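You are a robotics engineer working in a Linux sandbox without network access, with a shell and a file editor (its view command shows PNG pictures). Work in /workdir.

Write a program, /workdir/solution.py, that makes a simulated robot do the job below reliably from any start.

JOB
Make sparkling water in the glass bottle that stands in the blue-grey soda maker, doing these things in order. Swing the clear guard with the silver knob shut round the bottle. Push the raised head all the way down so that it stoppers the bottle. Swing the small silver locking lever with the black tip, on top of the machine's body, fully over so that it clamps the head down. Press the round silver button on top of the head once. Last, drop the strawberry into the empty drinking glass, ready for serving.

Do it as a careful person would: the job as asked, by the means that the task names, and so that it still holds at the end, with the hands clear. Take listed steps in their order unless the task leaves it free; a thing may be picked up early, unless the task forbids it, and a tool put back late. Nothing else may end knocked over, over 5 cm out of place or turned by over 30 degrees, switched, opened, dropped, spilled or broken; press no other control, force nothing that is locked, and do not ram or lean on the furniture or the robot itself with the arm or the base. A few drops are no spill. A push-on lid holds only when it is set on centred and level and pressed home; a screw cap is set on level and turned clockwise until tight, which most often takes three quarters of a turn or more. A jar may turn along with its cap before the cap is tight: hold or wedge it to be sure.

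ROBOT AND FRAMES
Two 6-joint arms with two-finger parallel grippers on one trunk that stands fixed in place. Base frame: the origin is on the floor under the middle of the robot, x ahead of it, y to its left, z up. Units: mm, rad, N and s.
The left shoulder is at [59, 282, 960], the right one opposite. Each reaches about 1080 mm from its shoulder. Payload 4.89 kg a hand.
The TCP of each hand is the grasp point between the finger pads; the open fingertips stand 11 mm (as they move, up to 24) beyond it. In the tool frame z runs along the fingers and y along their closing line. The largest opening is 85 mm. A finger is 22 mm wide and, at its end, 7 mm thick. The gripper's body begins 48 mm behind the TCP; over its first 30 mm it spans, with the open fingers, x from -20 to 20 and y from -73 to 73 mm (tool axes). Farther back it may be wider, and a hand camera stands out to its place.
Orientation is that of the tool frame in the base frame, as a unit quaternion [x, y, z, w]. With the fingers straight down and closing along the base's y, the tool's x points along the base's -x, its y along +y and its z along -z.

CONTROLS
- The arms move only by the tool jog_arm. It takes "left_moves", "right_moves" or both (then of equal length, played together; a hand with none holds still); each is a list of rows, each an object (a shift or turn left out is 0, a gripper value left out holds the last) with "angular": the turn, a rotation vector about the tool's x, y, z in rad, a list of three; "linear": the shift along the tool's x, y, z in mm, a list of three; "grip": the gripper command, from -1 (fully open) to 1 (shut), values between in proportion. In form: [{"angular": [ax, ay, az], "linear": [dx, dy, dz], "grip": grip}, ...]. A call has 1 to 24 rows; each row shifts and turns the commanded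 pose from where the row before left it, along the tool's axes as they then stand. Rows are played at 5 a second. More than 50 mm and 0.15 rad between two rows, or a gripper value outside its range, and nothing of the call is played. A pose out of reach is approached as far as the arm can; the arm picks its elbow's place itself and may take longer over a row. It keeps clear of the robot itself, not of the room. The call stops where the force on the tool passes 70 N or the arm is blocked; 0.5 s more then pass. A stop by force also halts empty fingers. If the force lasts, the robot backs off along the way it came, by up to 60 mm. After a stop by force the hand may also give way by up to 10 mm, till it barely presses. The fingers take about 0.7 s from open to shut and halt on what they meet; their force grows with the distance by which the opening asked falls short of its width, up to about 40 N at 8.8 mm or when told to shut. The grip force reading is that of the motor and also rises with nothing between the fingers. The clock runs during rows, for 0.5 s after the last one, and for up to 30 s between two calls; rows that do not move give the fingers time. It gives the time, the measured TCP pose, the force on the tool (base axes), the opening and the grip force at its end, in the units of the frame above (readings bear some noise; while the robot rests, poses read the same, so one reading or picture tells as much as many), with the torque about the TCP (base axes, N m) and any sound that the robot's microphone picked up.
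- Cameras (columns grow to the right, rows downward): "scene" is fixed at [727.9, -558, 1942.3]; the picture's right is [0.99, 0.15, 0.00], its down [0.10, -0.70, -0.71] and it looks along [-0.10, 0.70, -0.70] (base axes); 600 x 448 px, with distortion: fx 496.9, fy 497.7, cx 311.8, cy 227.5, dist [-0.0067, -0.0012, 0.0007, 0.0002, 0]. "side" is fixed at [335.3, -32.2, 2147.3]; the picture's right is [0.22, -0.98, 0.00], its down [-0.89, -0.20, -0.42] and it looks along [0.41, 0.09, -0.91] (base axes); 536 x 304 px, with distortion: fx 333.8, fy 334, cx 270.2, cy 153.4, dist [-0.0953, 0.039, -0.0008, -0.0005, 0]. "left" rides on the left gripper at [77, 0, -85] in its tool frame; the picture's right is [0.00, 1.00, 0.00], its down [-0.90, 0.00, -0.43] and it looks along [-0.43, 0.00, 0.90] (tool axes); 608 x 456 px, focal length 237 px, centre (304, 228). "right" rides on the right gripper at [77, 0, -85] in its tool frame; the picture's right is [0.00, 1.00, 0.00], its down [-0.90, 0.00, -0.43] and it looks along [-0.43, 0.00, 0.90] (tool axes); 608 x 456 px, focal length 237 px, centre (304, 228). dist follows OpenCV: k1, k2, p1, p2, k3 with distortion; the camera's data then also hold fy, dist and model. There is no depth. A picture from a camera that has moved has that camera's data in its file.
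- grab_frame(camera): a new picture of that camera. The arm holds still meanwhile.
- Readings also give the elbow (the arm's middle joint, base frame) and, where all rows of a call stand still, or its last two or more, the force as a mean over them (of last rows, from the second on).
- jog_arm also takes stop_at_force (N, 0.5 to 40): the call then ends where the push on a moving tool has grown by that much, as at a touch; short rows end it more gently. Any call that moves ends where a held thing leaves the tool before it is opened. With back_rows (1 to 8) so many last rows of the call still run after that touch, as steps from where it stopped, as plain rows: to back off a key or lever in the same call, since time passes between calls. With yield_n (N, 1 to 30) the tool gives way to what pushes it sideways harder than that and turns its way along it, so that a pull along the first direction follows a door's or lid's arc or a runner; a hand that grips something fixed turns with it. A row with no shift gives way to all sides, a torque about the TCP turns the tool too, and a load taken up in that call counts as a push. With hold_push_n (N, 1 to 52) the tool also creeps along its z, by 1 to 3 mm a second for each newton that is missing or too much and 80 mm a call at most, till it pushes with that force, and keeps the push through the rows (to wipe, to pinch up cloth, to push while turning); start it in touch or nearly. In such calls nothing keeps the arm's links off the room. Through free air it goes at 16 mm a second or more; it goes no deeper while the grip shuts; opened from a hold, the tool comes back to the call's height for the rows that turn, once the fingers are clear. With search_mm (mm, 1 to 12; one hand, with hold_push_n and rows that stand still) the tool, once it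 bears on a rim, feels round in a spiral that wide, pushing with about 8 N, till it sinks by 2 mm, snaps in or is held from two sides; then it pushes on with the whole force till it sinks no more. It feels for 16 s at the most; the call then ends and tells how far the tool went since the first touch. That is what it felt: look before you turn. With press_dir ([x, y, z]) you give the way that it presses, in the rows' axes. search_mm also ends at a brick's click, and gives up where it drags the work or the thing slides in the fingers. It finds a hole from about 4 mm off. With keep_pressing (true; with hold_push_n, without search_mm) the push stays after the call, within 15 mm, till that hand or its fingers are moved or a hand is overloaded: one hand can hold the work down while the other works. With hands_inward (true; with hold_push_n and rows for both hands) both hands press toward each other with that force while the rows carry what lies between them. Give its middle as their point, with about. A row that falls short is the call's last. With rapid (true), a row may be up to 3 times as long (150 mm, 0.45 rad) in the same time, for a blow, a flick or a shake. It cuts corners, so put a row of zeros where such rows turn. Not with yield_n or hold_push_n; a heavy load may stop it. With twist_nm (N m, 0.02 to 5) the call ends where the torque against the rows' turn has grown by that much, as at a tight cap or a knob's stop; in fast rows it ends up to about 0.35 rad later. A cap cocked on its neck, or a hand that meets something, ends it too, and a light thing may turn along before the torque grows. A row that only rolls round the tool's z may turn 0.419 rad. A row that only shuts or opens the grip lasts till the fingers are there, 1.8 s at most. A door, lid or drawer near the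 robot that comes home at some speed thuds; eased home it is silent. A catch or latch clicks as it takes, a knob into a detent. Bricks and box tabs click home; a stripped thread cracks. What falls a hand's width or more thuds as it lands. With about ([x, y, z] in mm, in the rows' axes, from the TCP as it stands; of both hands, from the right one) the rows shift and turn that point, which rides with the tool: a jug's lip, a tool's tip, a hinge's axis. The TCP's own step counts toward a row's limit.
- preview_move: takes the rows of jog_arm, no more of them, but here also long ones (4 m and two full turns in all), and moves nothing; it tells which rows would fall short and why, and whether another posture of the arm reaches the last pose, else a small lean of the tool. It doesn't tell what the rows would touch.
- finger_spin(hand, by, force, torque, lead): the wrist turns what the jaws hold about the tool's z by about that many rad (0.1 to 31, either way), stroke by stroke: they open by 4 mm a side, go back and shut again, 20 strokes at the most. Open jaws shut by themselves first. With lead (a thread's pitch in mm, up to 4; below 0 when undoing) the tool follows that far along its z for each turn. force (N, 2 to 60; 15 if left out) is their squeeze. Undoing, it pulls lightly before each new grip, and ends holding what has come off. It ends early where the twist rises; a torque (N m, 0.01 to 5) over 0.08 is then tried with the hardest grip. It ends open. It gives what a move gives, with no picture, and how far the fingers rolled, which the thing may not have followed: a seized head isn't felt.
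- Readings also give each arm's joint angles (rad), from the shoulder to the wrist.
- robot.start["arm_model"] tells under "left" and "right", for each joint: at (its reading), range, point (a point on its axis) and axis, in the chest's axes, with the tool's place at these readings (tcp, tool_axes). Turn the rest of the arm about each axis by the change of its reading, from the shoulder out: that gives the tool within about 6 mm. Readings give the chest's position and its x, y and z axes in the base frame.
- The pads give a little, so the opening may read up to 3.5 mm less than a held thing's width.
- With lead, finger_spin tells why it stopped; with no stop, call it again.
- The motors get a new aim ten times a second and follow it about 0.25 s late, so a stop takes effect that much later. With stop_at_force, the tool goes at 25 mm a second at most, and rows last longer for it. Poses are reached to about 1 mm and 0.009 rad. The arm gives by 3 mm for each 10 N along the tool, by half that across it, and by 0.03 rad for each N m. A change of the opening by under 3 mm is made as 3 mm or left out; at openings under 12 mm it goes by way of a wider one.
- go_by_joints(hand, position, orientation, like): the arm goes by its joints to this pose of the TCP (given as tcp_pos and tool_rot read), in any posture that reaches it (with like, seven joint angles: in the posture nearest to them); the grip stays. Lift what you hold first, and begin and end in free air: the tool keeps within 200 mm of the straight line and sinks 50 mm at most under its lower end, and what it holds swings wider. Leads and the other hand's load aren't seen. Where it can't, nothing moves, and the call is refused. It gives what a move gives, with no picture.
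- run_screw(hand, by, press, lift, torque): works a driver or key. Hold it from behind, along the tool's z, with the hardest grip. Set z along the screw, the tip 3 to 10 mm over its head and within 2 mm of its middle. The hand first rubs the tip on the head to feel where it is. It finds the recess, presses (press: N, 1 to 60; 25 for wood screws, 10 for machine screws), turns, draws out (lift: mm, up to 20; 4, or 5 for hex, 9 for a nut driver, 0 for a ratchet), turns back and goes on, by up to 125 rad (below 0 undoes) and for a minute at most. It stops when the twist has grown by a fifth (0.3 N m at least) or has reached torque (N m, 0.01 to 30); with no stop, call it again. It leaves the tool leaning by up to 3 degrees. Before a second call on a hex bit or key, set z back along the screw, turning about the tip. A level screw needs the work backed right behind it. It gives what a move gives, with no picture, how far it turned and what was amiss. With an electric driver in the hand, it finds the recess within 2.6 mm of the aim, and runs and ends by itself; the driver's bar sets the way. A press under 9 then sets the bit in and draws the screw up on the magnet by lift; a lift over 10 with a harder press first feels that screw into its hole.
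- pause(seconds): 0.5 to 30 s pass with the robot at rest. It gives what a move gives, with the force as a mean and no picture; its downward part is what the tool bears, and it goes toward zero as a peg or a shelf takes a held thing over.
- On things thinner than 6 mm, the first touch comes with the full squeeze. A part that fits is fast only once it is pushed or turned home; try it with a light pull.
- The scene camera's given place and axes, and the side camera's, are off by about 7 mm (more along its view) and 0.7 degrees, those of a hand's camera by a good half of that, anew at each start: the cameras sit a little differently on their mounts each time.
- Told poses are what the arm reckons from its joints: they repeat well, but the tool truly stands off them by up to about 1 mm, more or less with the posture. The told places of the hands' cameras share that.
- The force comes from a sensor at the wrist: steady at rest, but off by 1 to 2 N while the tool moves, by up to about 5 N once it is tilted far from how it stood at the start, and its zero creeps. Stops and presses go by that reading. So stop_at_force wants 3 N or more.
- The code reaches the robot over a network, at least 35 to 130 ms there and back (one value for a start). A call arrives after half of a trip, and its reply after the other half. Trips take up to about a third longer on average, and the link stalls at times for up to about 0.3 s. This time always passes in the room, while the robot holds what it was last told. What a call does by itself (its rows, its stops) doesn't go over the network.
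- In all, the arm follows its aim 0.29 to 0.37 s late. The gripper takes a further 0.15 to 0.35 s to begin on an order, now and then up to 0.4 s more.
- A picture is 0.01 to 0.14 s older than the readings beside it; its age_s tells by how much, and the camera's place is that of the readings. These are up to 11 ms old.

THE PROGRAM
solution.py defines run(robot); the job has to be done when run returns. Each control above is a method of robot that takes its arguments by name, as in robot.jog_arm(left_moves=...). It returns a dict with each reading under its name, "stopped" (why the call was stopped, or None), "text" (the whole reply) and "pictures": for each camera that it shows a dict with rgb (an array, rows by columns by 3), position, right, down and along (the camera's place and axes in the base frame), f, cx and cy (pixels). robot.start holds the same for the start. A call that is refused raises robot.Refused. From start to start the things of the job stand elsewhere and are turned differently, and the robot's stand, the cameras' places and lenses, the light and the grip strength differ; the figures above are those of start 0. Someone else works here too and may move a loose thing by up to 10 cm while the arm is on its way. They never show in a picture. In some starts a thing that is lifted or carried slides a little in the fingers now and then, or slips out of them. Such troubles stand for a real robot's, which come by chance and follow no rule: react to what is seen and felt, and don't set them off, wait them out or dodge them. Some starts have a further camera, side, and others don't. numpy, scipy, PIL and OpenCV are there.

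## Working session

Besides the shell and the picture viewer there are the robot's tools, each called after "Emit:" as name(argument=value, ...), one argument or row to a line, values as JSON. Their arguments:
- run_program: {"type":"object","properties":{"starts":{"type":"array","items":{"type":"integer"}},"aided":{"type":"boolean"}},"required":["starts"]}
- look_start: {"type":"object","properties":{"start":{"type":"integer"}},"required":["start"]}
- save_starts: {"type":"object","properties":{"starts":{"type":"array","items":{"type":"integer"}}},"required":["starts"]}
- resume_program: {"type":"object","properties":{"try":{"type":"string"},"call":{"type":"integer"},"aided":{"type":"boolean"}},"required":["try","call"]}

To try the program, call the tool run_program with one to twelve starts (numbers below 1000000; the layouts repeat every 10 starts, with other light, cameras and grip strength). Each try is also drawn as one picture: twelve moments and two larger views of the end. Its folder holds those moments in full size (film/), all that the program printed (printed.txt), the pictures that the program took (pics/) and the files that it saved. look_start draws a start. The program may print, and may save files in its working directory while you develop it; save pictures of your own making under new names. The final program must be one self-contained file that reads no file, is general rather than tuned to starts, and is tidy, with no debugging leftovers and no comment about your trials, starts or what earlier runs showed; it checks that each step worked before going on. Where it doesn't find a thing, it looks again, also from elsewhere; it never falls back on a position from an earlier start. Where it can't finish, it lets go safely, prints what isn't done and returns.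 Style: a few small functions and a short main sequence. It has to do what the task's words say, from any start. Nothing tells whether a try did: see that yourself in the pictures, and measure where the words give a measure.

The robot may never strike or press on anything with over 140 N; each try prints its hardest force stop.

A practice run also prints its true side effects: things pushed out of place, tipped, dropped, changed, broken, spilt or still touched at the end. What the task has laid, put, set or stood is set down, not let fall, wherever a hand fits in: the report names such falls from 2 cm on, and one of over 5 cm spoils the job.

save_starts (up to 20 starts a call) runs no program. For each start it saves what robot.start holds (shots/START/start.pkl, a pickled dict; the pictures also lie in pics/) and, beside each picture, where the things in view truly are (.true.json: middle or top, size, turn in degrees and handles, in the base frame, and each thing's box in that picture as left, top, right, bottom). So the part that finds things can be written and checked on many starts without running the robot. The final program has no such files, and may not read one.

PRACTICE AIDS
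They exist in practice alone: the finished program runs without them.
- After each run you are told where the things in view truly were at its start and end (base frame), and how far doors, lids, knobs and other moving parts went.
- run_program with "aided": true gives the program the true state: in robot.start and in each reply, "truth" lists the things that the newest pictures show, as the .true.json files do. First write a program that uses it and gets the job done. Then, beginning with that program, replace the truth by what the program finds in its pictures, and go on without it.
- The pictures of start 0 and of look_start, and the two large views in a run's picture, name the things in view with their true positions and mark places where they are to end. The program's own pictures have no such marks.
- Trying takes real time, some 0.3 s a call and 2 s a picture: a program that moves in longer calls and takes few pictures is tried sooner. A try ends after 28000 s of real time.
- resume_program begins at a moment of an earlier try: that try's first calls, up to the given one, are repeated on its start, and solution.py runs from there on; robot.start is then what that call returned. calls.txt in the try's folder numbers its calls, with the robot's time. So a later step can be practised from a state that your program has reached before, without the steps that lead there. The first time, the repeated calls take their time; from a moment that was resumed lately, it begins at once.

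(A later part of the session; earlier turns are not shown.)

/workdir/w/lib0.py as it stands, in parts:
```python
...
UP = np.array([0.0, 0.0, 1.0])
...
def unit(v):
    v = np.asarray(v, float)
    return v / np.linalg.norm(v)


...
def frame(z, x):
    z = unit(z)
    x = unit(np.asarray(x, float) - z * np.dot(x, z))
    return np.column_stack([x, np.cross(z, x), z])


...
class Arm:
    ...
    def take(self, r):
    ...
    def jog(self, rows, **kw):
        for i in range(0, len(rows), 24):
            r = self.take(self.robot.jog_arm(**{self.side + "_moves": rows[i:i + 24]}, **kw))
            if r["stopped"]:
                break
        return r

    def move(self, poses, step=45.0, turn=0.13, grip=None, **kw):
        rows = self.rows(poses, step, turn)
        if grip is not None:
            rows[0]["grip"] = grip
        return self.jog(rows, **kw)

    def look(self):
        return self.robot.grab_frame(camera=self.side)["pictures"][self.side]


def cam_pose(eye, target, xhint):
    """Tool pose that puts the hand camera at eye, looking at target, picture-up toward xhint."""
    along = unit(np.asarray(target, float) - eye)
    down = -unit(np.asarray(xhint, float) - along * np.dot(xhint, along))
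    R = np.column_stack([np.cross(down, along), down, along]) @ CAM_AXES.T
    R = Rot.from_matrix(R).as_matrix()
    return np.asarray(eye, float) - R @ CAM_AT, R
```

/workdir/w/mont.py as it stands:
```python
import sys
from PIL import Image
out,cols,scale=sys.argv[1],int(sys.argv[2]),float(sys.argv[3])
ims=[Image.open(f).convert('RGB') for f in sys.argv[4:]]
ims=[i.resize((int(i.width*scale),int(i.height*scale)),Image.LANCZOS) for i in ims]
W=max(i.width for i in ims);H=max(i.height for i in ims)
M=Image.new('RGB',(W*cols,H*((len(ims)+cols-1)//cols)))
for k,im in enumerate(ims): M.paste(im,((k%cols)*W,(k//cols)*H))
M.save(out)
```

View /workdir/w/a.png

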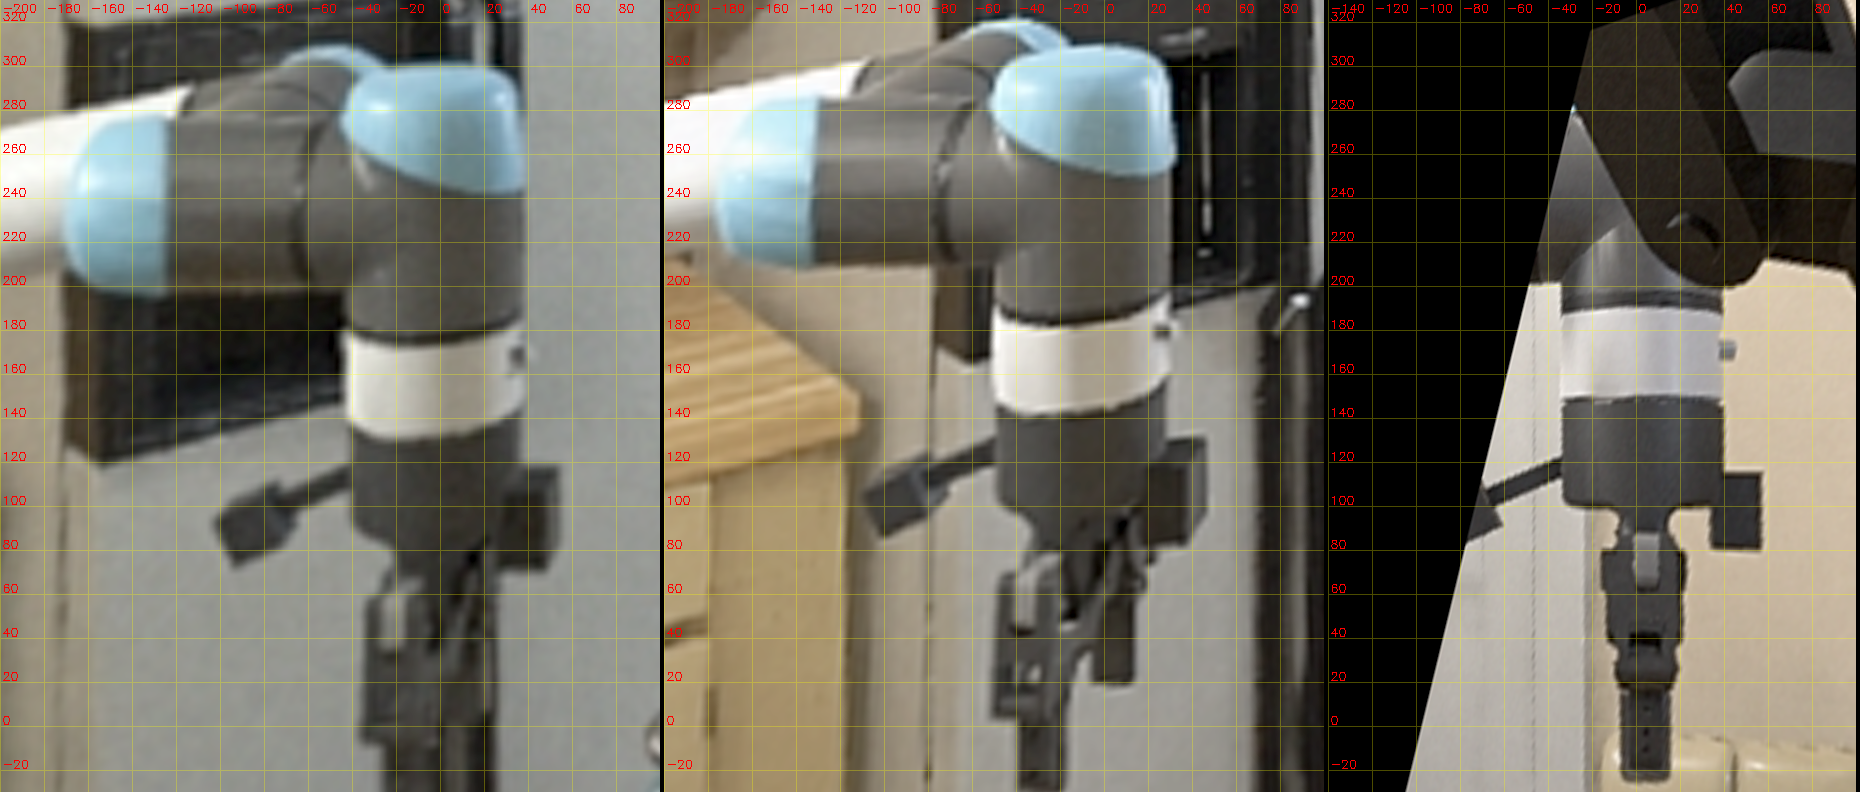

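```bash
cd /workdir; cat > w/exp2.py <<'EOF'

def run(robot):
    np.set_printoptions(precision=1, suppress=True)
    T = {t["name"]: t for t in robot.start["truth"]}
    B = np.array(T["soda maker button"]["centre"]); B[2] = 952
    u = unit([-1, 1, 0]); v = np.cross(UP, u); A = np.array([u, v, UP])
    M = lambda a, b, c: B + a * u + b * v + c * UP
    L, Rr = Arm(robot, "left"), Arm(robot, "right")
    home = {a.side: (a.p.copy(), a.R.copy()) for a in (L, Rr)}
    def say(tag, a):
        r = a.last
        extra = [l for l in r["text"].split("\n") if not l.startswith(("left_", "right_", "chest", "t:", "left joints", "right joints"))]
        print(tag, "t", r["t"], "tip", A @ (a.p + 24 * a.R[:, 2] - B), "F", A @ a.force, "gap", a.gap, r["stopped"], extra)
    def knob(deg, back=0):
        t = np.radians(deg); n = np.cos(t) * u - np.sin(t) * v; e = np.sin(t) * u + np.cos(t) * v
        k = M(50, -64, 120) + 24 * n + 109 * e
        z = -np.cos(.6) * UP - np.sin(.6) * n
        return k - (17 + back) * z, frame(z, n)
    L.move([knob(90, 150)], grip=0.0); say("pre", L); L.look()
    L.move([knob(90, 45)]); L.look()
    L.move([knob(90)], step=15); say("at", L); L.look()
    L.jog([{"grip": 1}]); say("grip", L); L.look()
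    for a in (75, 60, 45, 30, 15, 6):
        L.move([knob(a + 4), knob(a)], step=8); say("swing %d" % a, L)
    L.move([knob(-4)], step=2, stop_at_force=8); say("home", L); L.look()
    L.jog([{"grip": 0}]); say("open", L)
    L.move([knob(0, 120)]); say("back", L); L.look()
    z = -np.cos(.8) * UP - np.sin(.8) * u
    R = frame(z, -UP)
    tip = lambda a, b, c: (M(a, b, c) - 24 * R[:, 2] - 11 * R[:, 0], R)
    L.move([tip(160, -38, 300), tip(160, -38, 450)], grip=1)
    L.move([tip(20, -38, 450)]); say("over", L); L.look()
    L.move([tip(20, -38, 400)], step=5, stop_at_force=3); say("touch", L)
    for h in (400, 370, 340, 310, 285):
        L.move([tip(20, -38, h)], step=8); say("push %d" % h, L)
    L.move([tip(20, -38, 255)], step=2, stop_at_force=20); say("down", L); L.look()
    L.move([tip(20, -38, 320)]); say("up", L); L.look()
    robot.pause(seconds=2); L.look()
    L.move([tip(160, -38, 360), home["left"]])
    Rr.move([cam_pose(M(0, 280, 420), M(-60, 40, 280), -UP)]); Rr.look()
EOF
cat w/lib0.py w/exp2.py > solution.py
```

```text
(no output)
```

Emit:
run_program(
  starts=[0],
  aided=true,
)

```text
start 0: the program ran to its end; ended at 51 s after 37 calls; force stops 0; side effects: none; picture: runs/003_start0/film.png
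truly, at the start (base frame, mm): soda maker guard middle [713.0, 155.0, 1073.0], turned to 90.0 degrees (shut 0.0, open 120.0); soda maker head middle [781.0, 11.0, 1349.0], slid to 153.7 (shut 0.0, open 155.0); soda maker head lock middle [786.0, -88.0, 1231.0], turned to 90.0 degrees (shut 0.0, open 90.0); soda maker button middle [771.0, 21.0, 1377.0], slid to -0.0 (shut 0.0, open 2.0); strawberry middle [559.0, 24.0, 967.0], turned 152.0 degrees; juice glass middle [696.0, -120.0, 997.0], turned 71.0 degrees; cork middle [735.0, -255.0, 972.0], turned 135.0 degrees; carafe middle [778.0, 14.0, 1056.0], turned -135.0 degrees; soda maker middle [803.0, -11.0, 1186.0], turned -135.0 degrees; paper towel roll middle [469.0, 218.0, 789.0], turned 142.0 degrees
truly, at the end (base frame, mm): soda maker guard middle [727.0, 31.0, 1073.0], turned to 0.0 degrees (shut 0.0, open 120.0); soda maker head middle [781.0, 9.0, 1196.0], slid to -0.0 (shut 0.0, open 155.0); soda maker head lock middle [787.0, -90.0, 1231.0], turned to 90.0 degrees (shut 0.0, open 90.0); soda maker button middle [771.0, 19.0, 1223.0], slid to -0.0 (shut 0.0, open 2.0); strawberry middle [559.0, 24.0, 967.0], turned 152.0 degrees; juice glass middle [696.0, -120.0, 997.0], turned 71.0 degrees; soda maker middle [803.0, -12.0, 1186.0], turned -134.0 degrees; carafe middle [778.0, 12.0, 1056.0], turned -134.0 degrees; cork middle [735.0, -255.0, 972.0], turned 135.0 degrees; paper towel roll middle [469.0, 218.0, 789.0], turned 142.0 degrees
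truly, parts that move: soda maker guard turns from 0 (shut) to 120 (open) degrees: 90 at the start, -0 to 90 on the way, 0 at the end; soda maker head slides from 0 (shut) to 155 (open) mm: 153.7 at the start, -0 to 153.7 on the way, -0 at the end; soda maker head lock turns from 0 (shut) to 90 (open) degrees: 90 at the start, 90 to 90 on the way, 90 at the end; soda maker button slides from 0 (shut) to 2 (open) mm: -0 at the start, -0 to -0 on the way, -0 at the end; island drawer slides from 0 (shut) to 312 (open) mm: 0 at the start, 0 to 0 on the way, 0 at the end
ts end (1 is at the shoulder); short by 15.0 mm and 0.122 rad)']
at t 6.8 tip [159.  -84.1 113.8] F [-1.1  0.4  0.8] gap 42.4 None []
grip t 8.9 tip [159.3 -85.1 113.8] F [1.2 0.8 0.9] gap 21.2 None []
swing 75 t 10.5 tip [161.  -55.4 113.6] F [ 4.5 -1.1  0.2] gap 21.2 None []
swing 60 t 11.9 tip [154.9 -27.  113.9] F [ 2.9 -0.8 -0.7] gap 21.2 None []
swing 45 t 13.4 tip [140.2  -0.9 113.9] F [ 1.  -1.  -1.6] gap 21.2 None []
swing 30 t 14.9 tip [121.   19.8 113.8] F [-3.  -3.6 -3.1] gap 21.2 None []
swing 15 t 16.3 tip [ 97.7  36.4 114.1] F [-0.2 -2.9 -4.1] gap 21.2 None []
swing 6 t 17.6 tip [ 81.8  42.7 114.1] F [ 1.5 -1.8 -6.3] gap 21.2 None []
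home t 20.1 tip [ 69.7  47.4 114.2] F [3.2 4.2 1. ] gap 21.2 stopped in row 9 (left hand): the force on the tool changed by as much as was asked; the commanded pose now lies on the row's line, as far along as the tool got ['heard: click', "stopped in row 9 (left hand): the force on the tool changed by as much as was asked; the commanded pose now lies on the row's line, as far along as the tool got"]
open t 21.8 tip [ 69.5  47.4 114.3] F [-0.1  0.   0.6] gap 42.4 None []
back t 23.1 tip [139.   42.7 214.6] F [-1.1  0.6 -0.1] gap 42.4 None []
over t 27.6 tip [ 12.6 -37.7 459.7] F [-0.8  0.6  0.9] gap 0.0 None []
touch t 29.8 tip [ 13.4 -37.7 431.1] F [-1.1  0.8  0.9] gap 0.0 stopped in row 8 (left hand): the force on the tool changed by as much as was asked; the commanded pose now lies on the row's line, as far along as the tool got ["stopped in row 8 (left hand): the force on the tool changed by as much as was asked; the commanded pose now lies on the row's line, as far along as the tool got"]
push 400 t 31.1 tip [ 12.4 -37.7 409.8] F [-1.8 -0.2  4.8] gap 0.0 None []
push 370 t 32.6 tip [ 12.4 -37.9 378. ] F [-2.1 -0.4  5. ] gap 0.0 None []
push 340 t 34.0 tip [ 12.4 -38.1 347.5] F [-1.8 -0.3  5. ] gap 0.0 None []
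push 310 t 35.5 tip [ 12.5 -38.  317.7] F [-2.2 -0.1  4.7] gap 0.0 None []
push 285 t 37.0 tip [ 11.9 -38.1 293.4] F [-2.1 -0.4  5. ] gap 0.0 None []
down t 40.6 tip [ 12.5 -37.6 278.1] F [-1.6  0.6  3.1] gap 0.0 stopped in row 15 (left hand): the force on the tool changed by as much as was asked; the commanded pose now lies on the row's line, as far along as the tool got ["stopped in row 15 (left hand): the force on the tool changed by as much as was asked; the commanded pose now lies on the row's line, as far along as the tool got"]
up t 42.6 tip [ 10.5 -38.7 326.2] F [-0.8  0.6  0.8] gap 0.0 None []
```

```bash
cd /workdir; head -2 runs/003_start0/printed.txt; python3 w/mont.py w/a.png 4 0.8 $(ls runs/003_start0/pics/*.png | tail -n +5 | grep -v -e 000_ | head -12); ls runs/003_start0/pics/*.png | xargs -n1 basename | tr '\n' ' '
```

```text
pre t 4.1 tip [ 190.1 -142.1  239.8] F [-0.7  0.3  0.8] gap 42.4 None ['left hand out of reach, approached as far as the arm can: row 17 (row 17: joint 3 at its end (1 is at the shoulder); short by 15.0 mm and 0.122 rad)']
at t 6.8 tip [159.  -84.1 113.8] F [-1.1  0.4  0.8] gap 42.4 None []
000_left.png 000_right.png 000_scene.png 000_side.png 002_left.png 005_left.png 007_left.png 009_left.png 019_left.png 023_left.png 027_left.png 037_left.png 039_left.png 041_left.png 045_right.png 
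```

View /workdir/w/a.png

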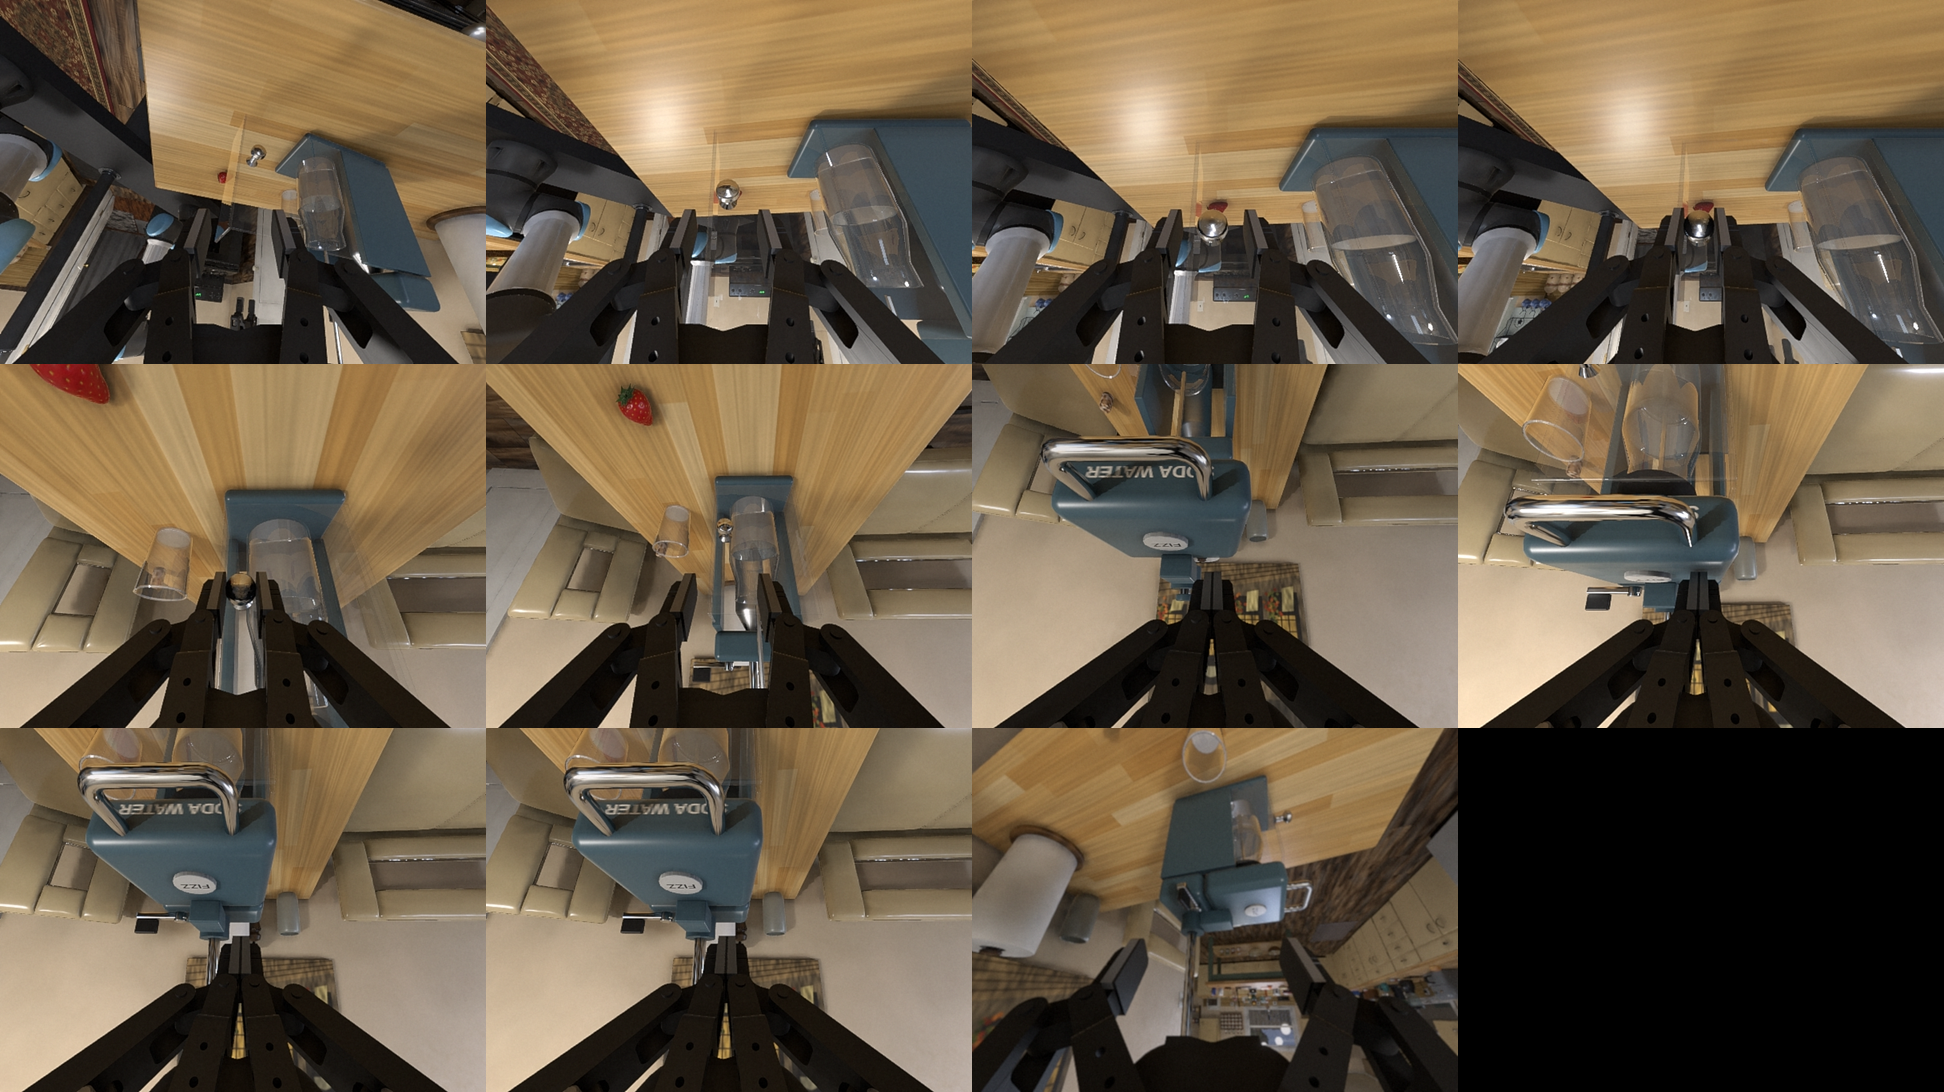

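```bash
cd /workdir; tail -3 runs/003_start0/calls.txt; cat > w/exp3.py <<'EOF'

def run(robot):
    np.set_printoptions(precision=1, suppress=True)
    B = np.array([771, 19.5, 952.0])
    u = np.array([np.cos(np.radians(135.7)), np.sin(np.radians(135.7)), 0]); v = np.cross(UP, u); A = np.array([u, v, UP])
    M = lambda a, b, c: B + a * u + b * v + c * UP
    L, Rr = Arm(robot, "left"), Arm(robot, "right")
    def say(tag, a, off=(0, 0, 24)):
        r = a.last
        extra = [l[:150] for l in r["text"].split("\n") if not l.startswith(("left_", "right_", "chest", "t:", "left joints", "right joints", "stopped"))]
        print(tag, "t", r["t"], "tip", A @ (a.p + a.R @ off - B), "F", A @ a.force, "gap", a.gap, (r["stopped"] or "")[:20], extra)
    z = -np.cos(.7) * UP - np.sin(.7) * v
    R = frame(z, -u)
    off = np.array([-11, 7 * np.sign(R[2, 1]), 24])
    def lever(deg, up=0, rad=42):
        t = np.radians(deg); e = np.cos(t) * u + np.sin(t) * v; n = -np.sin(t) * u + np.cos(t) * v
        return M(-87.7, 42.4, 289 + up) + rad * e + 3 * n - R @ off, R
    Rr.move([lever(102, 60)], grip=1); say("pre", Rr, off); Rr.look()
    Rr.move([lever(102)], step=10, stop_at_force=6); say("at", Rr, off); Rr.look()
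    for a in (90, 75, 60, 45, 30, 15):
        Rr.move([lever(a + 7), lever(a)], step=3, stop_at_force=15); say("swing %d" % a, Rr, off)
        if a == 45: Rr.look()
    Rr.move([lever(5), lever(-12)], step=1.5, stop_at_force=8); say("end", Rr, off); Rr.look()
    Rr.move([lever(15), lever(15, 60)], step=10); say("back", Rr, off); Rr.look()
    robot.grab_frame(camera="scene")
    low = np.array([0, -7 * np.sign(R[2, 1]), 24])
    btn = lambda h: (M(0, 0, h) - R @ low, R)
    Rr.move([btn(340), btn(290)], step=20); say("over", Rr, low); Rr.look()
    for h in (276, 274, 273, 272, 271, 270, 269, 268):
        Rr.move([btn(h)], step=2, stop_at_force=10); say("btn %d" % h, Rr, low)
        if Rr.last["stopped"]: break
    Rr.look()
    Rr.move([btn(340)], step=20); say("up", Rr, low); Rr.look()
    Rr.take(robot.pause(seconds=3)); say("pause", Rr); Rr.look()
EOF
cat w/lib0.py w/exp3.py > solution.py
```

```text
35 48.6 s jog_arm
36 50.8 s jog_arm
37 50.8 s grab_frame
```

Emit:
resume_program(
  try="003_start0",
  call=37,
  aided=true,
)

```text
start 0: the program ran to its end; ended at 88 s after 31 calls; force stops 0; side effects: none; picture: runs/004_start0/film.png
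truly, at the start (base frame, mm): soda maker guard middle [713.0, 155.0, 1073.0], turned to 90.0 degrees (shut 0.0, open 120.0); soda maker head middle [781.0, 11.0, 1349.0], slid to 153.7 (shut 0.0, open 155.0); soda maker head lock middle [786.0, -88.0, 1231.0], turned to 90.0 degrees (shut 0.0, open 90.0); soda maker button middle [771.0, 21.0, 1377.0], slid to -0.0 (shut 0.0, open 2.0); strawberry middle [559.0, 24.0, 967.0], turned 152.0 degrees; juice glass middle [696.0, -120.0, 997.0], turned 71.0 degrees; cork middle [735.0, -255.0, 972.0], turned 135.0 degrees; carafe middle [778.0, 14.0, 1056.0], turned -135.0 degrees; soda maker middle [803.0, -11.0, 1186.0], turned -135.0 degrees; paper towel roll middle [469.0, 218.0, 789.0], turned 142.0 degrees
truly, at the end (base frame, mm): soda maker guard middle [727.0, 32.0, 1073.0], turned to 0.0 degrees (shut 0.0, open 120.0); soda maker head middle [780.0, 10.0, 1196.0], slid to 0.7 (shut 0.0, open 155.0); soda maker head lock middle [786.0, -54.0, 1231.0], turned to -0.0 degrees (shut 0.0, open 90.0); soda maker button middle [770.0, 20.0, 1224.0], slid to -0.0 (shut 0.0, open 2.0); strawberry middle [559.0, 24.0, 967.0], turned 152.0 degrees; juice glass middle [696.0, -120.0, 997.0], turned 71.0 degrees; soda maker middle [802.0, -12.0, 1186.0], turned -134.0 degrees; carafe middle [777.0, 13.0, 1056.0], turned -134.0 degrees; cork middle [735.0, -255.0, 972.0], turned 135.0 degrees; paper towel roll middle [469.0, 218.0, 789.0], turned 142.0 degrees
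truly, parts that move: soda maker guard turns from 0 (shut) to 120 (open) degrees: 90 at the start, -0 to 90 on the way, 0 at the end; soda maker head slides from 0 (shut) to 155 (open) mm: 153.7 at the start, -0 to 153.7 on the way, 0.7 at the end; soda maker head lock turns from 0 (shut) to 90 (open) degrees: 90 at the start, -0 to 90 on the way, -0 at the end; soda maker button slides from 0 (shut) to 2 (open) mm: -0 at the start, -0 to 2.5 on the way, -0 at the end
pre t 54.3 tip [-99.   82.5 348.8] F [2.6 0.6 0. ] gap 0.0  []
at t 57.5 tip [-98.6  82.8 289.1] F [ 2.3 -0.2  0. ] gap 0.0  []
swing 90 t 58.8 tip [-91.1  84.9 289.6] F [ 1.6  0.3 -0.2] gap 0.0  []
swing 75 t 60.5 tip [-79.9  83.1 288.3] F [ 1.1  0.3 -0.6] gap 0.0  []
swing 60 t 62.1 tip [-69.8  80.4 288.8] F [ 1.5  0.6 -0.1] gap 0.0  []
swing 45 t 63.8 tip [-60.   74.4 289.7] F [ 1.6  1.  -0.7] gap 0.0  []
swing 30 t 65.3 tip [-53.2  66.  289. ] F [ 0.9  0.8 -0.3] gap 0.0  []
swing 15 t 66.8 tip [-47.3  56.2 288.8] F [ 1.8  1.6 -0.2] gap 0.0  []
end t 69.8 tip [-46.2  44.7 288.9] F [2.9 2.5 0.2] gap 0.0 stopped in row 12 (r []
back t 72.1 tip [-47.8  55.6 348.2] F [ 2.   0.1 -0.8] gap 0.0  []
over t 74.5 tip [  0.3   0.1 290.7] F [ 2.  -0.2 -0.1] gap 0.0  []
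btn 276 t 76.8 tip [  0.2  -0.1 276.3] F [2.5 0.  0. ] gap 0.0  []
btn 274 t 77.9 tip [  0.5   0.  274. ] F [ 2.3 -0.   0.2] gap 0.0  []
btn 273 t 78.8 tip [  0.2  -0.1 272.9] F [ 2.  -0.4  0.2] gap 0.0  []
btn 272 t 79.7 tip [ -1.    0.6 271.9] F [ 2.1 -0.   0.1] gap 0.0  []
btn 271 t 80.5 tip [ -0.1   0.2 270.9] F [ 1.5 -0.1  1.1] gap 0.0  []
btn 270 t 81.4 tip [  0.6  -0.4 270.6] F [1.8 0.5 1.3] gap 0.0  []
btn 269 t 82.3 tip [  0.1   0.3 269.1] F [2.9 1.2 2.2] gap 0.0  ['heard: click']
btn 268 t 83.1 tip [  0.1   0.3 269. ] F [3.1 1.9 3.7] gap 0.0  []
up t 84.7 tip [  0.   -1.  337.7] F [ 2.1  0.3 -0.4] gap 0.0  []
pause t 88.3 tip [ -0.1  -6.4 342.3] F [ 2.2 -0.2 -0.2] gap 0.0  []
```

```bash
cd /workdir; ls runs/004_start0/pics/*.png | xargs -n1 basename | tr '\n' ' '; python3 w/mont.py w/a.png 4 0.8 $(ls runs/004_start0/pics/*.png | tail -n 10) runs/004_start0/film/11*
```

```text
046_right.png 049_right.png 051_right.png 057_right.png 062_right.png 065_right.png 066_scene.png 068_right.png 079_right.png 081_right.png 084_right.png 
```

View /workdir/w/a.png

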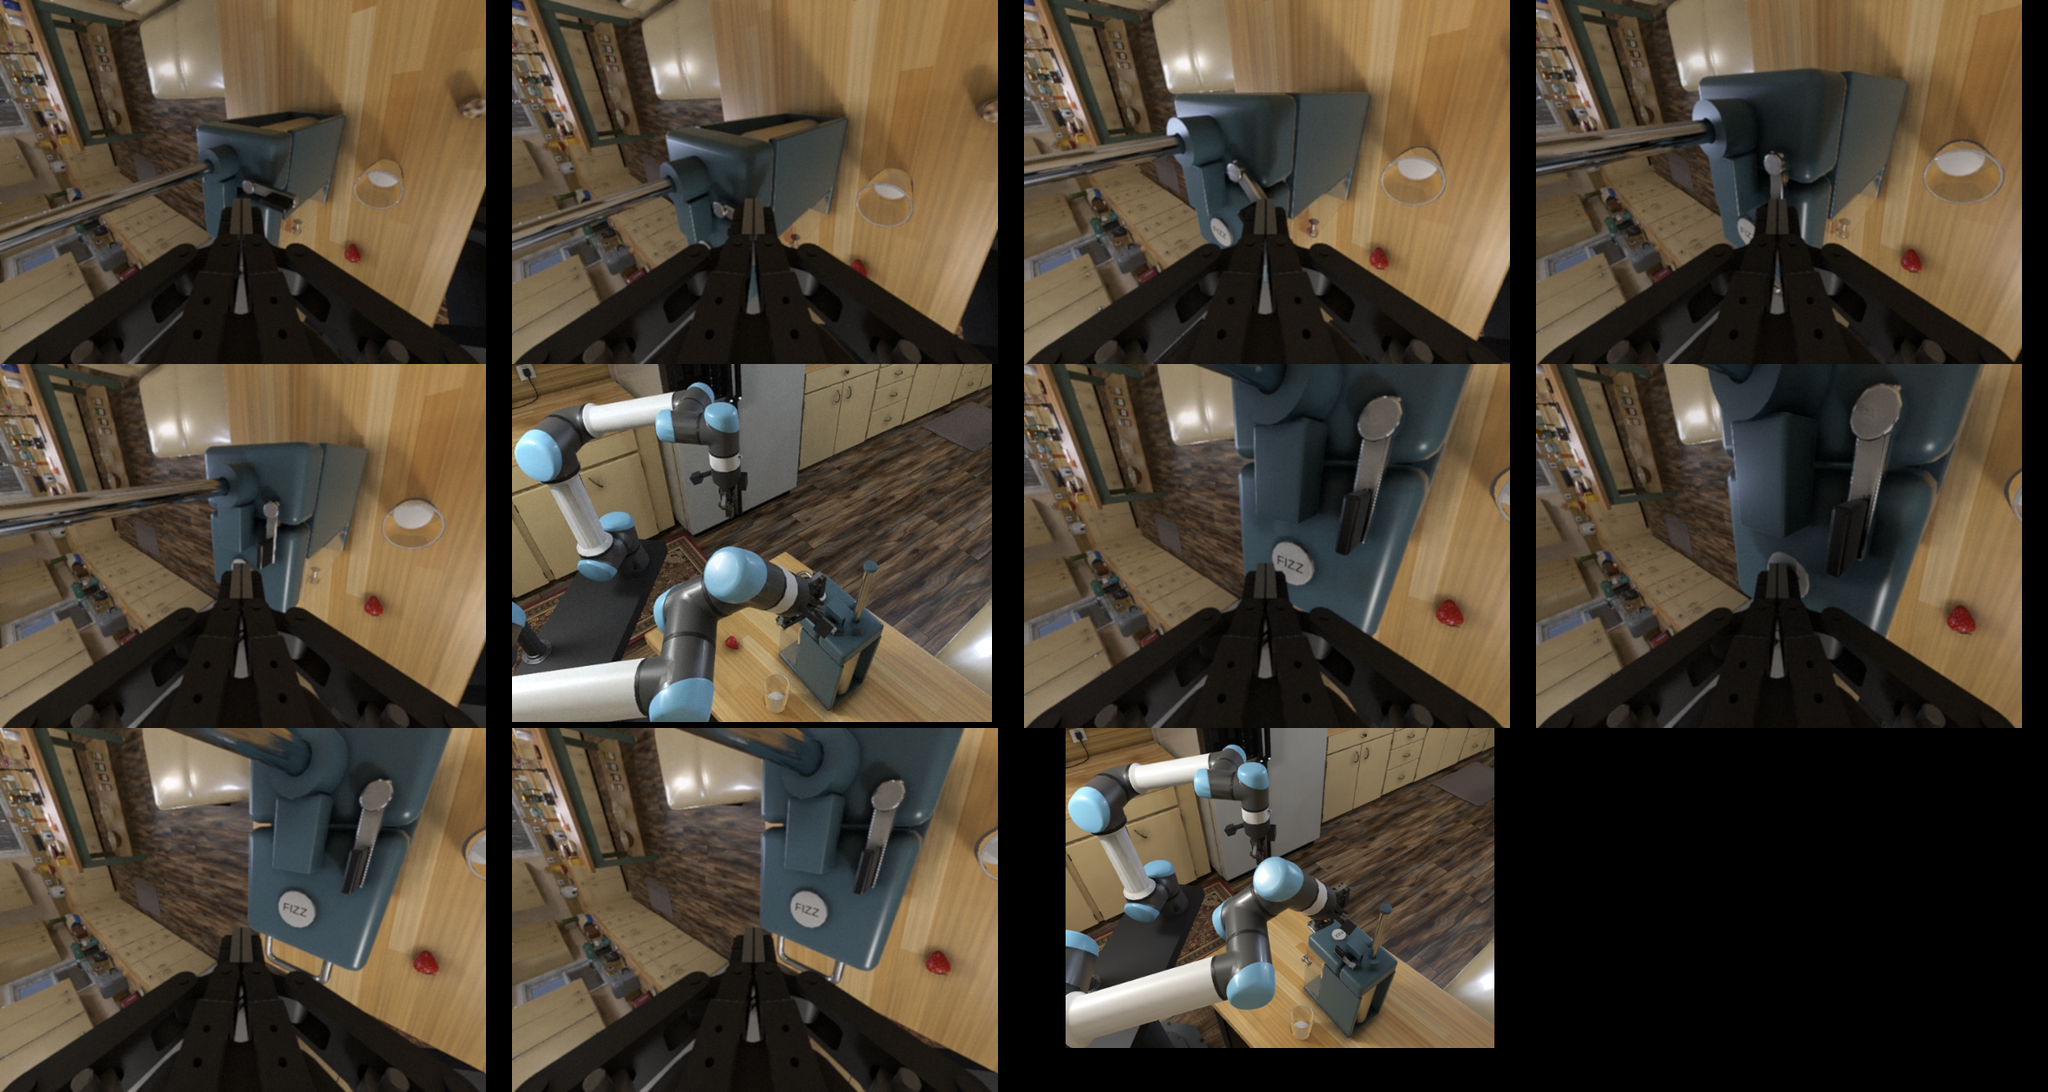

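```bash
cd /workdir; tail -2 runs/004_start0/calls.txt; cat > w/exp4.py <<'EOF'

def run(robot):
    np.set_printoptions(precision=1, suppress=True)
    L, a = Arm(robot, "left"), Arm(robot, "right")
    def say(tag):
        r = a.last
        extra = [l[:150] for l in r["text"].split("\n") if not l.startswith(("left_", "right_", "chest", "t:", "left joints", "right joints", "stopped"))]
        print(tag, "t", r["t"], "tcp", a.p - [0, 0, 952], "F", a.force, "gap", a.gap, r["right_grasp_force"], (r["stopped"] or "")[:60], extra)
    g = lambda mm: 1 - 2 * mm / 85
    yaw = np.radians(152)
    R = frame(-UP, [np.cos(yaw), np.sin(yaw), 0])
    S = np.array([559, 24, 952.]); G = np.array([696, -120, 952.])
    a.move([(a.p + [-120, -120, 30], a.R), (np.array([520, -150, 1250.]), R)], grip=g(60))
    a.move([(S + 200 * UP, R)]); say("high"); a.look()
    a.move([(S + 80 * UP, R)]); say("over"); a.look()
    a.move([(S + 30 * UP, R)], step=10, stop_at_force=6); say("at"); a.look()
    for mm in (40, 36, 33, 30, 27, 24):
        a.jog([{"grip": g(mm)}]); say("grip %d" % mm)
    a.look()
    a.move([(S + 170 * UP, R)], step=25); say("lift"); a.look()
    a.move([(G + 170 * UP, R)], step=25); say("over glass"); a.look()
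    a.move([(G + 135 * UP, R)], step=25); say("close"); a.look()
    a.move([(G + 85 * UP, R)], step=4, stop_at_force=3); say("in"); a.look()
    w = a.gap
    a.jog([{"grip": g(w + 4)}]); say("open"); a.look()
    a.jog([{"grip": g(w + 8)}]); say("open"); a.look()
    a.move([(G + 170 * UP, R)], step=15); say("out"); a.look()
EOF
cat w/lib0.py w/exp4.py > solution.py
```

```text
67 88.3 s pause
68 88.3 s grab_frame
```

Emit:
resume_program(
  try="004_start0",
  call=68,
  aided=true,
)

```text
start 0: the program ran to its end; ended at 127 s after 29 calls; force stops 0; side effects: juice glass was pushed out of place; strawberry is still touched; juice glass is still touched; picture: runs/005_start0/film.png
truly, at the start (base frame, mm): soda maker guard middle [713.0, 155.0, 1073.0], turned to 90.0 degrees (shut 0.0, open 120.0); soda maker head middle [781.0, 11.0, 1349.0], slid to 153.7 (shut 0.0, open 155.0); soda maker head lock middle [786.0, -88.0, 1231.0], turned to 90.0 degrees (shut 0.0, open 90.0); soda maker button middle [771.0, 21.0, 1377.0], slid to -0.0 (shut 0.0, open 2.0); strawberry middle [559.0, 24.0, 967.0], turned 152.0 degrees; juice glass middle [696.0, -120.0, 997.0], turned 71.0 degrees; cork middle [735.0, -255.0, 972.0], turned 135.0 degrees; carafe middle [778.0, 14.0, 1056.0], turned -135.0 degrees; soda maker middle [803.0, -11.0, 1186.0], turned -135.0 degrees; paper towel roll middle [469.0, 218.0, 789.0], turned 142.0 degrees
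truly, at the end (base frame, mm): soda maker guard middle [727.0, 32.0, 1073.0], turned to 0.0 degrees (shut 0.0, open 120.0); soda maker head middle [780.0, 10.0, 1196.0], slid to 0.7 (shut 0.0, open 155.0); soda maker head lock middle [786.0, -54.0, 1231.0], turned to -0.0 degrees (shut 0.0, open 90.0); soda maker button middle [770.0, 20.0, 1224.0], slid to -0.0 (shut 0.0, open 2.0); strawberry middle [695.0, -119.0, 1105.0], turned 151.0 degrees; juice glass middle [696.0, -120.0, 1082.0], turned 71.0 degrees; soda maker middle [802.0, -12.0, 1186.0], turned -134.0 degrees; carafe middle [777.0, 13.0, 1056.0], turned -134.0 degrees; cork middle [735.0, -255.0, 972.0], turned 135.0 degrees; paper towel roll middle [469.0, 218.0, 789.0], turned 142.0 degrees
truly, parts that move: soda maker guard turns from 0 (shut) to 120 (open) degrees: 90 at the start, 0 to 90 on the way, 0 at the end; soda maker head slides from 0 (shut) to 155 (open) mm: 153.7 at the start, -0 to 153.7 on the way, 0.7 at the end; soda maker head lock turns from 0 (shut) to 90 (open) degrees: 90 at the start, -0 to 90 on the way, -0 at the end; soda maker button slides from 0 (shut) to 2 (open) mm: -0 at the start, -0 to 2.5 on the way, -0 at the end
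high t 96.8 tcp [559.2  24.6 199.2] F [-0.1  0.2  0.3] gap 60.1 0.1  []
over t 98.1 tcp [560.2  23.9  80.6] F [ 0.4 -0.1  0.2] gap 60.1 0.0  []
at t 100.8 tcp [558.9  23.9  30.2] F [ 0.3 -0.3  0.6] gap 60.1 0.1  []
grip 40 t 102.2 tcp [558.9  23.9  30.1] F [ 0.3 -0.3  0.4] gap 39.9 0.2  []
grip 36 t 103.7 tcp [558.9  23.9  30.1] F [ 0.1 -0.2  0.4] gap 35.9 0.1  []
grip 33 t 105.2 tcp [558.9  23.9  30.2] F [0.1 0.1 1. ] gap 33.2 0.6  []
grip 30 t 106.4 tcp [558.9  23.9  30.4] F [0.2 0.  0.9] gap 31.9 5.4  []
grip 27 t 107.5 tcp [558.9  23.9  30.6] F [ 0.1 -0.2  1.2] gap 30.9 13.1  []
grip 24 t 108.8 tcp [558.9  23.9  30.7] F [ 0.1 -0.1  3.3] gap 28.8 15.5  []
lift t 110.7 tcp [558.8  24.3 169.8] F [ 0.2  0.1 -0.3] gap 28.8 15.6  []
over glass t 113.0 tcp [ 696.7 -119.9  169.9] F [0.  0.2 0.2] gap 28.8 15.3  []
close t 114.2 tcp [ 695.6 -119.7  134.9] F [-0.3 -0.2  0.7] gap 28.8 15.6  []
in t 117.5 tcp [ 695.9 -119.7   85.3] F [ 0.3 -0.2  0.4] gap 28.8 16.0  []
open t 118.8 tcp [ 696.  -119.7   85.2] F [0.5 0.  0.1] gap 32.3 0.0  []
open t 124.6 tcp [ 695.9 -119.7   85.2] F [ 0.2 -0.2 -0.1] gap 33.2 0.0  []
out t 126.5 tcp [ 695.2 -120.   169.7] F [-0.1  0.1 -2.3] gap 33.2 0.1  []
```

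```bash
cd /workdir; ls runs/005_start0/pics/*.png | xargs -n1 basename | tr '\n' ' '; python3 w/mont.py w/a.png 4 0.8 $(ls runs/005_start0/pics/*.png | tail -n 11) runs/005_start0/film/11*
```

```text
085_right.png 090_right.png 092_right.png 095_right.png 103_right.png 105_right.png 108_right.png 110_right.png 112_right.png 114_right.png 117_right.png 119_right.png 
```

View /workdir/w/a.png

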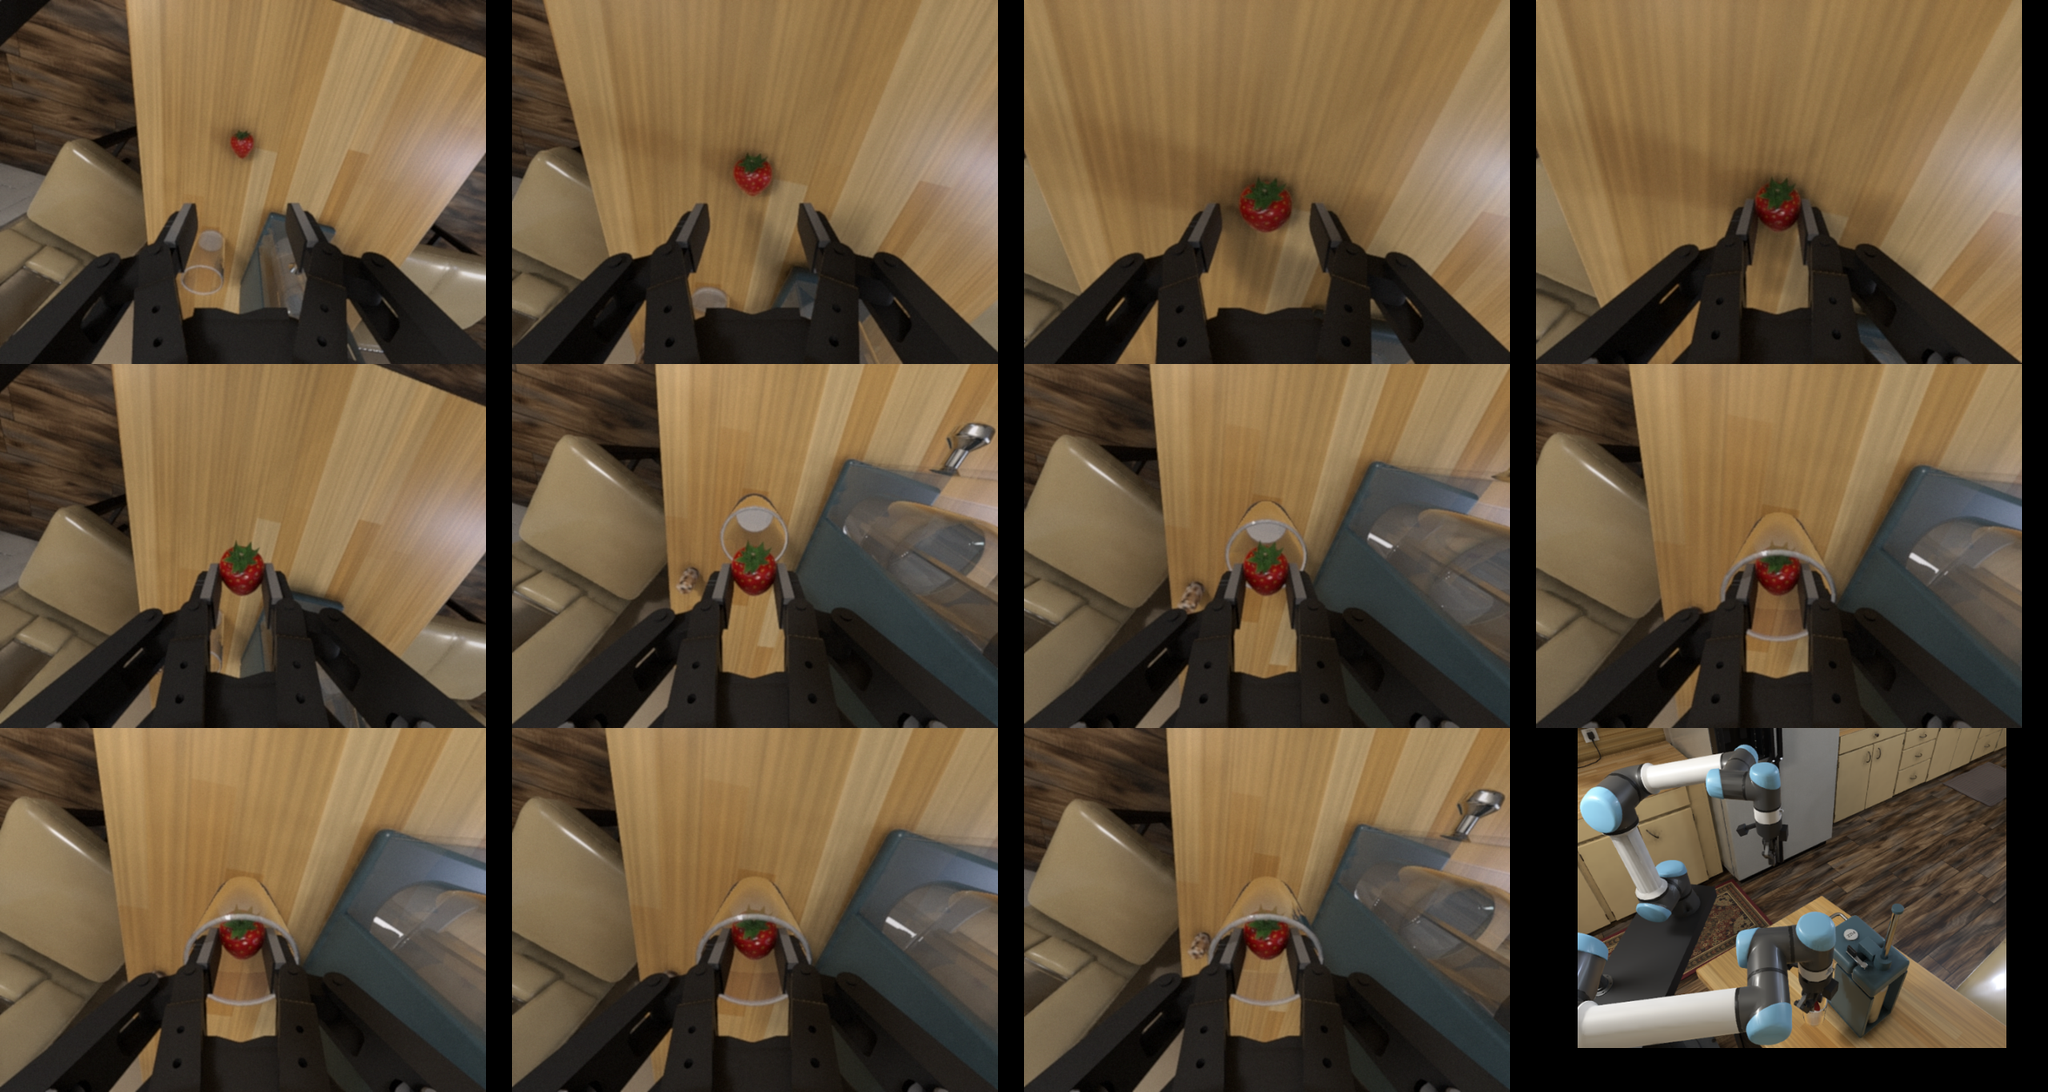

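```bash
cd /workdir; tail -12 runs/005_start0/calls.txt; cat > w/exp5.py <<'EOF'

def run(robot):
    np.set_printoptions(precision=1, suppress=True)
    a = Arm(robot, "right")
    def say(tag):
        r = a.last
        extra = [l[:150] for l in r["text"].split("\n") if not l.startswith(("left_", "right_", "chest", "t:", "left joints", "right joints", "stopped"))]
        print(tag, "t", r["t"], "tcp", a.p - [0, 0, 952], "F", a.force, "gap", a.gap, r["right_grasp_force"], (r["stopped"] or "")[:60], extra)
    g = lambda mm: 1 - 2 * mm / 85
    R = a.R
    G = np.array([696, -120, 952.])
    a.move([(G + 117 * UP, R)], step=4, stop_at_force=3); say("in"); a.look()
    a.jog([{"grip": g(44)}]); say("open"); a.look()
    a.move([(G + 170 * UP, R)], step=15); say("out"); a.look()
    a.move([(G + 240 * UP - 70 * R[:, 0], R)], step=25); say("out"); a.look()
EOF
cat w/lib0.py w/exp5.py > solution.py
```

```text
86 113.0 s jog_arm
87 113.1 s grab_frame
88 114.2 s jog_arm
89 114.2 s grab_frame
90 117.5 s jog_arm
91 117.5 s grab_frame
92 118.8 s jog_arm
93 118.9 s grab_frame
94 124.6 s jog_arm
95 124.6 s grab_frame
96 126.5 s jog_arm
97 126.5 s grab_frame
```

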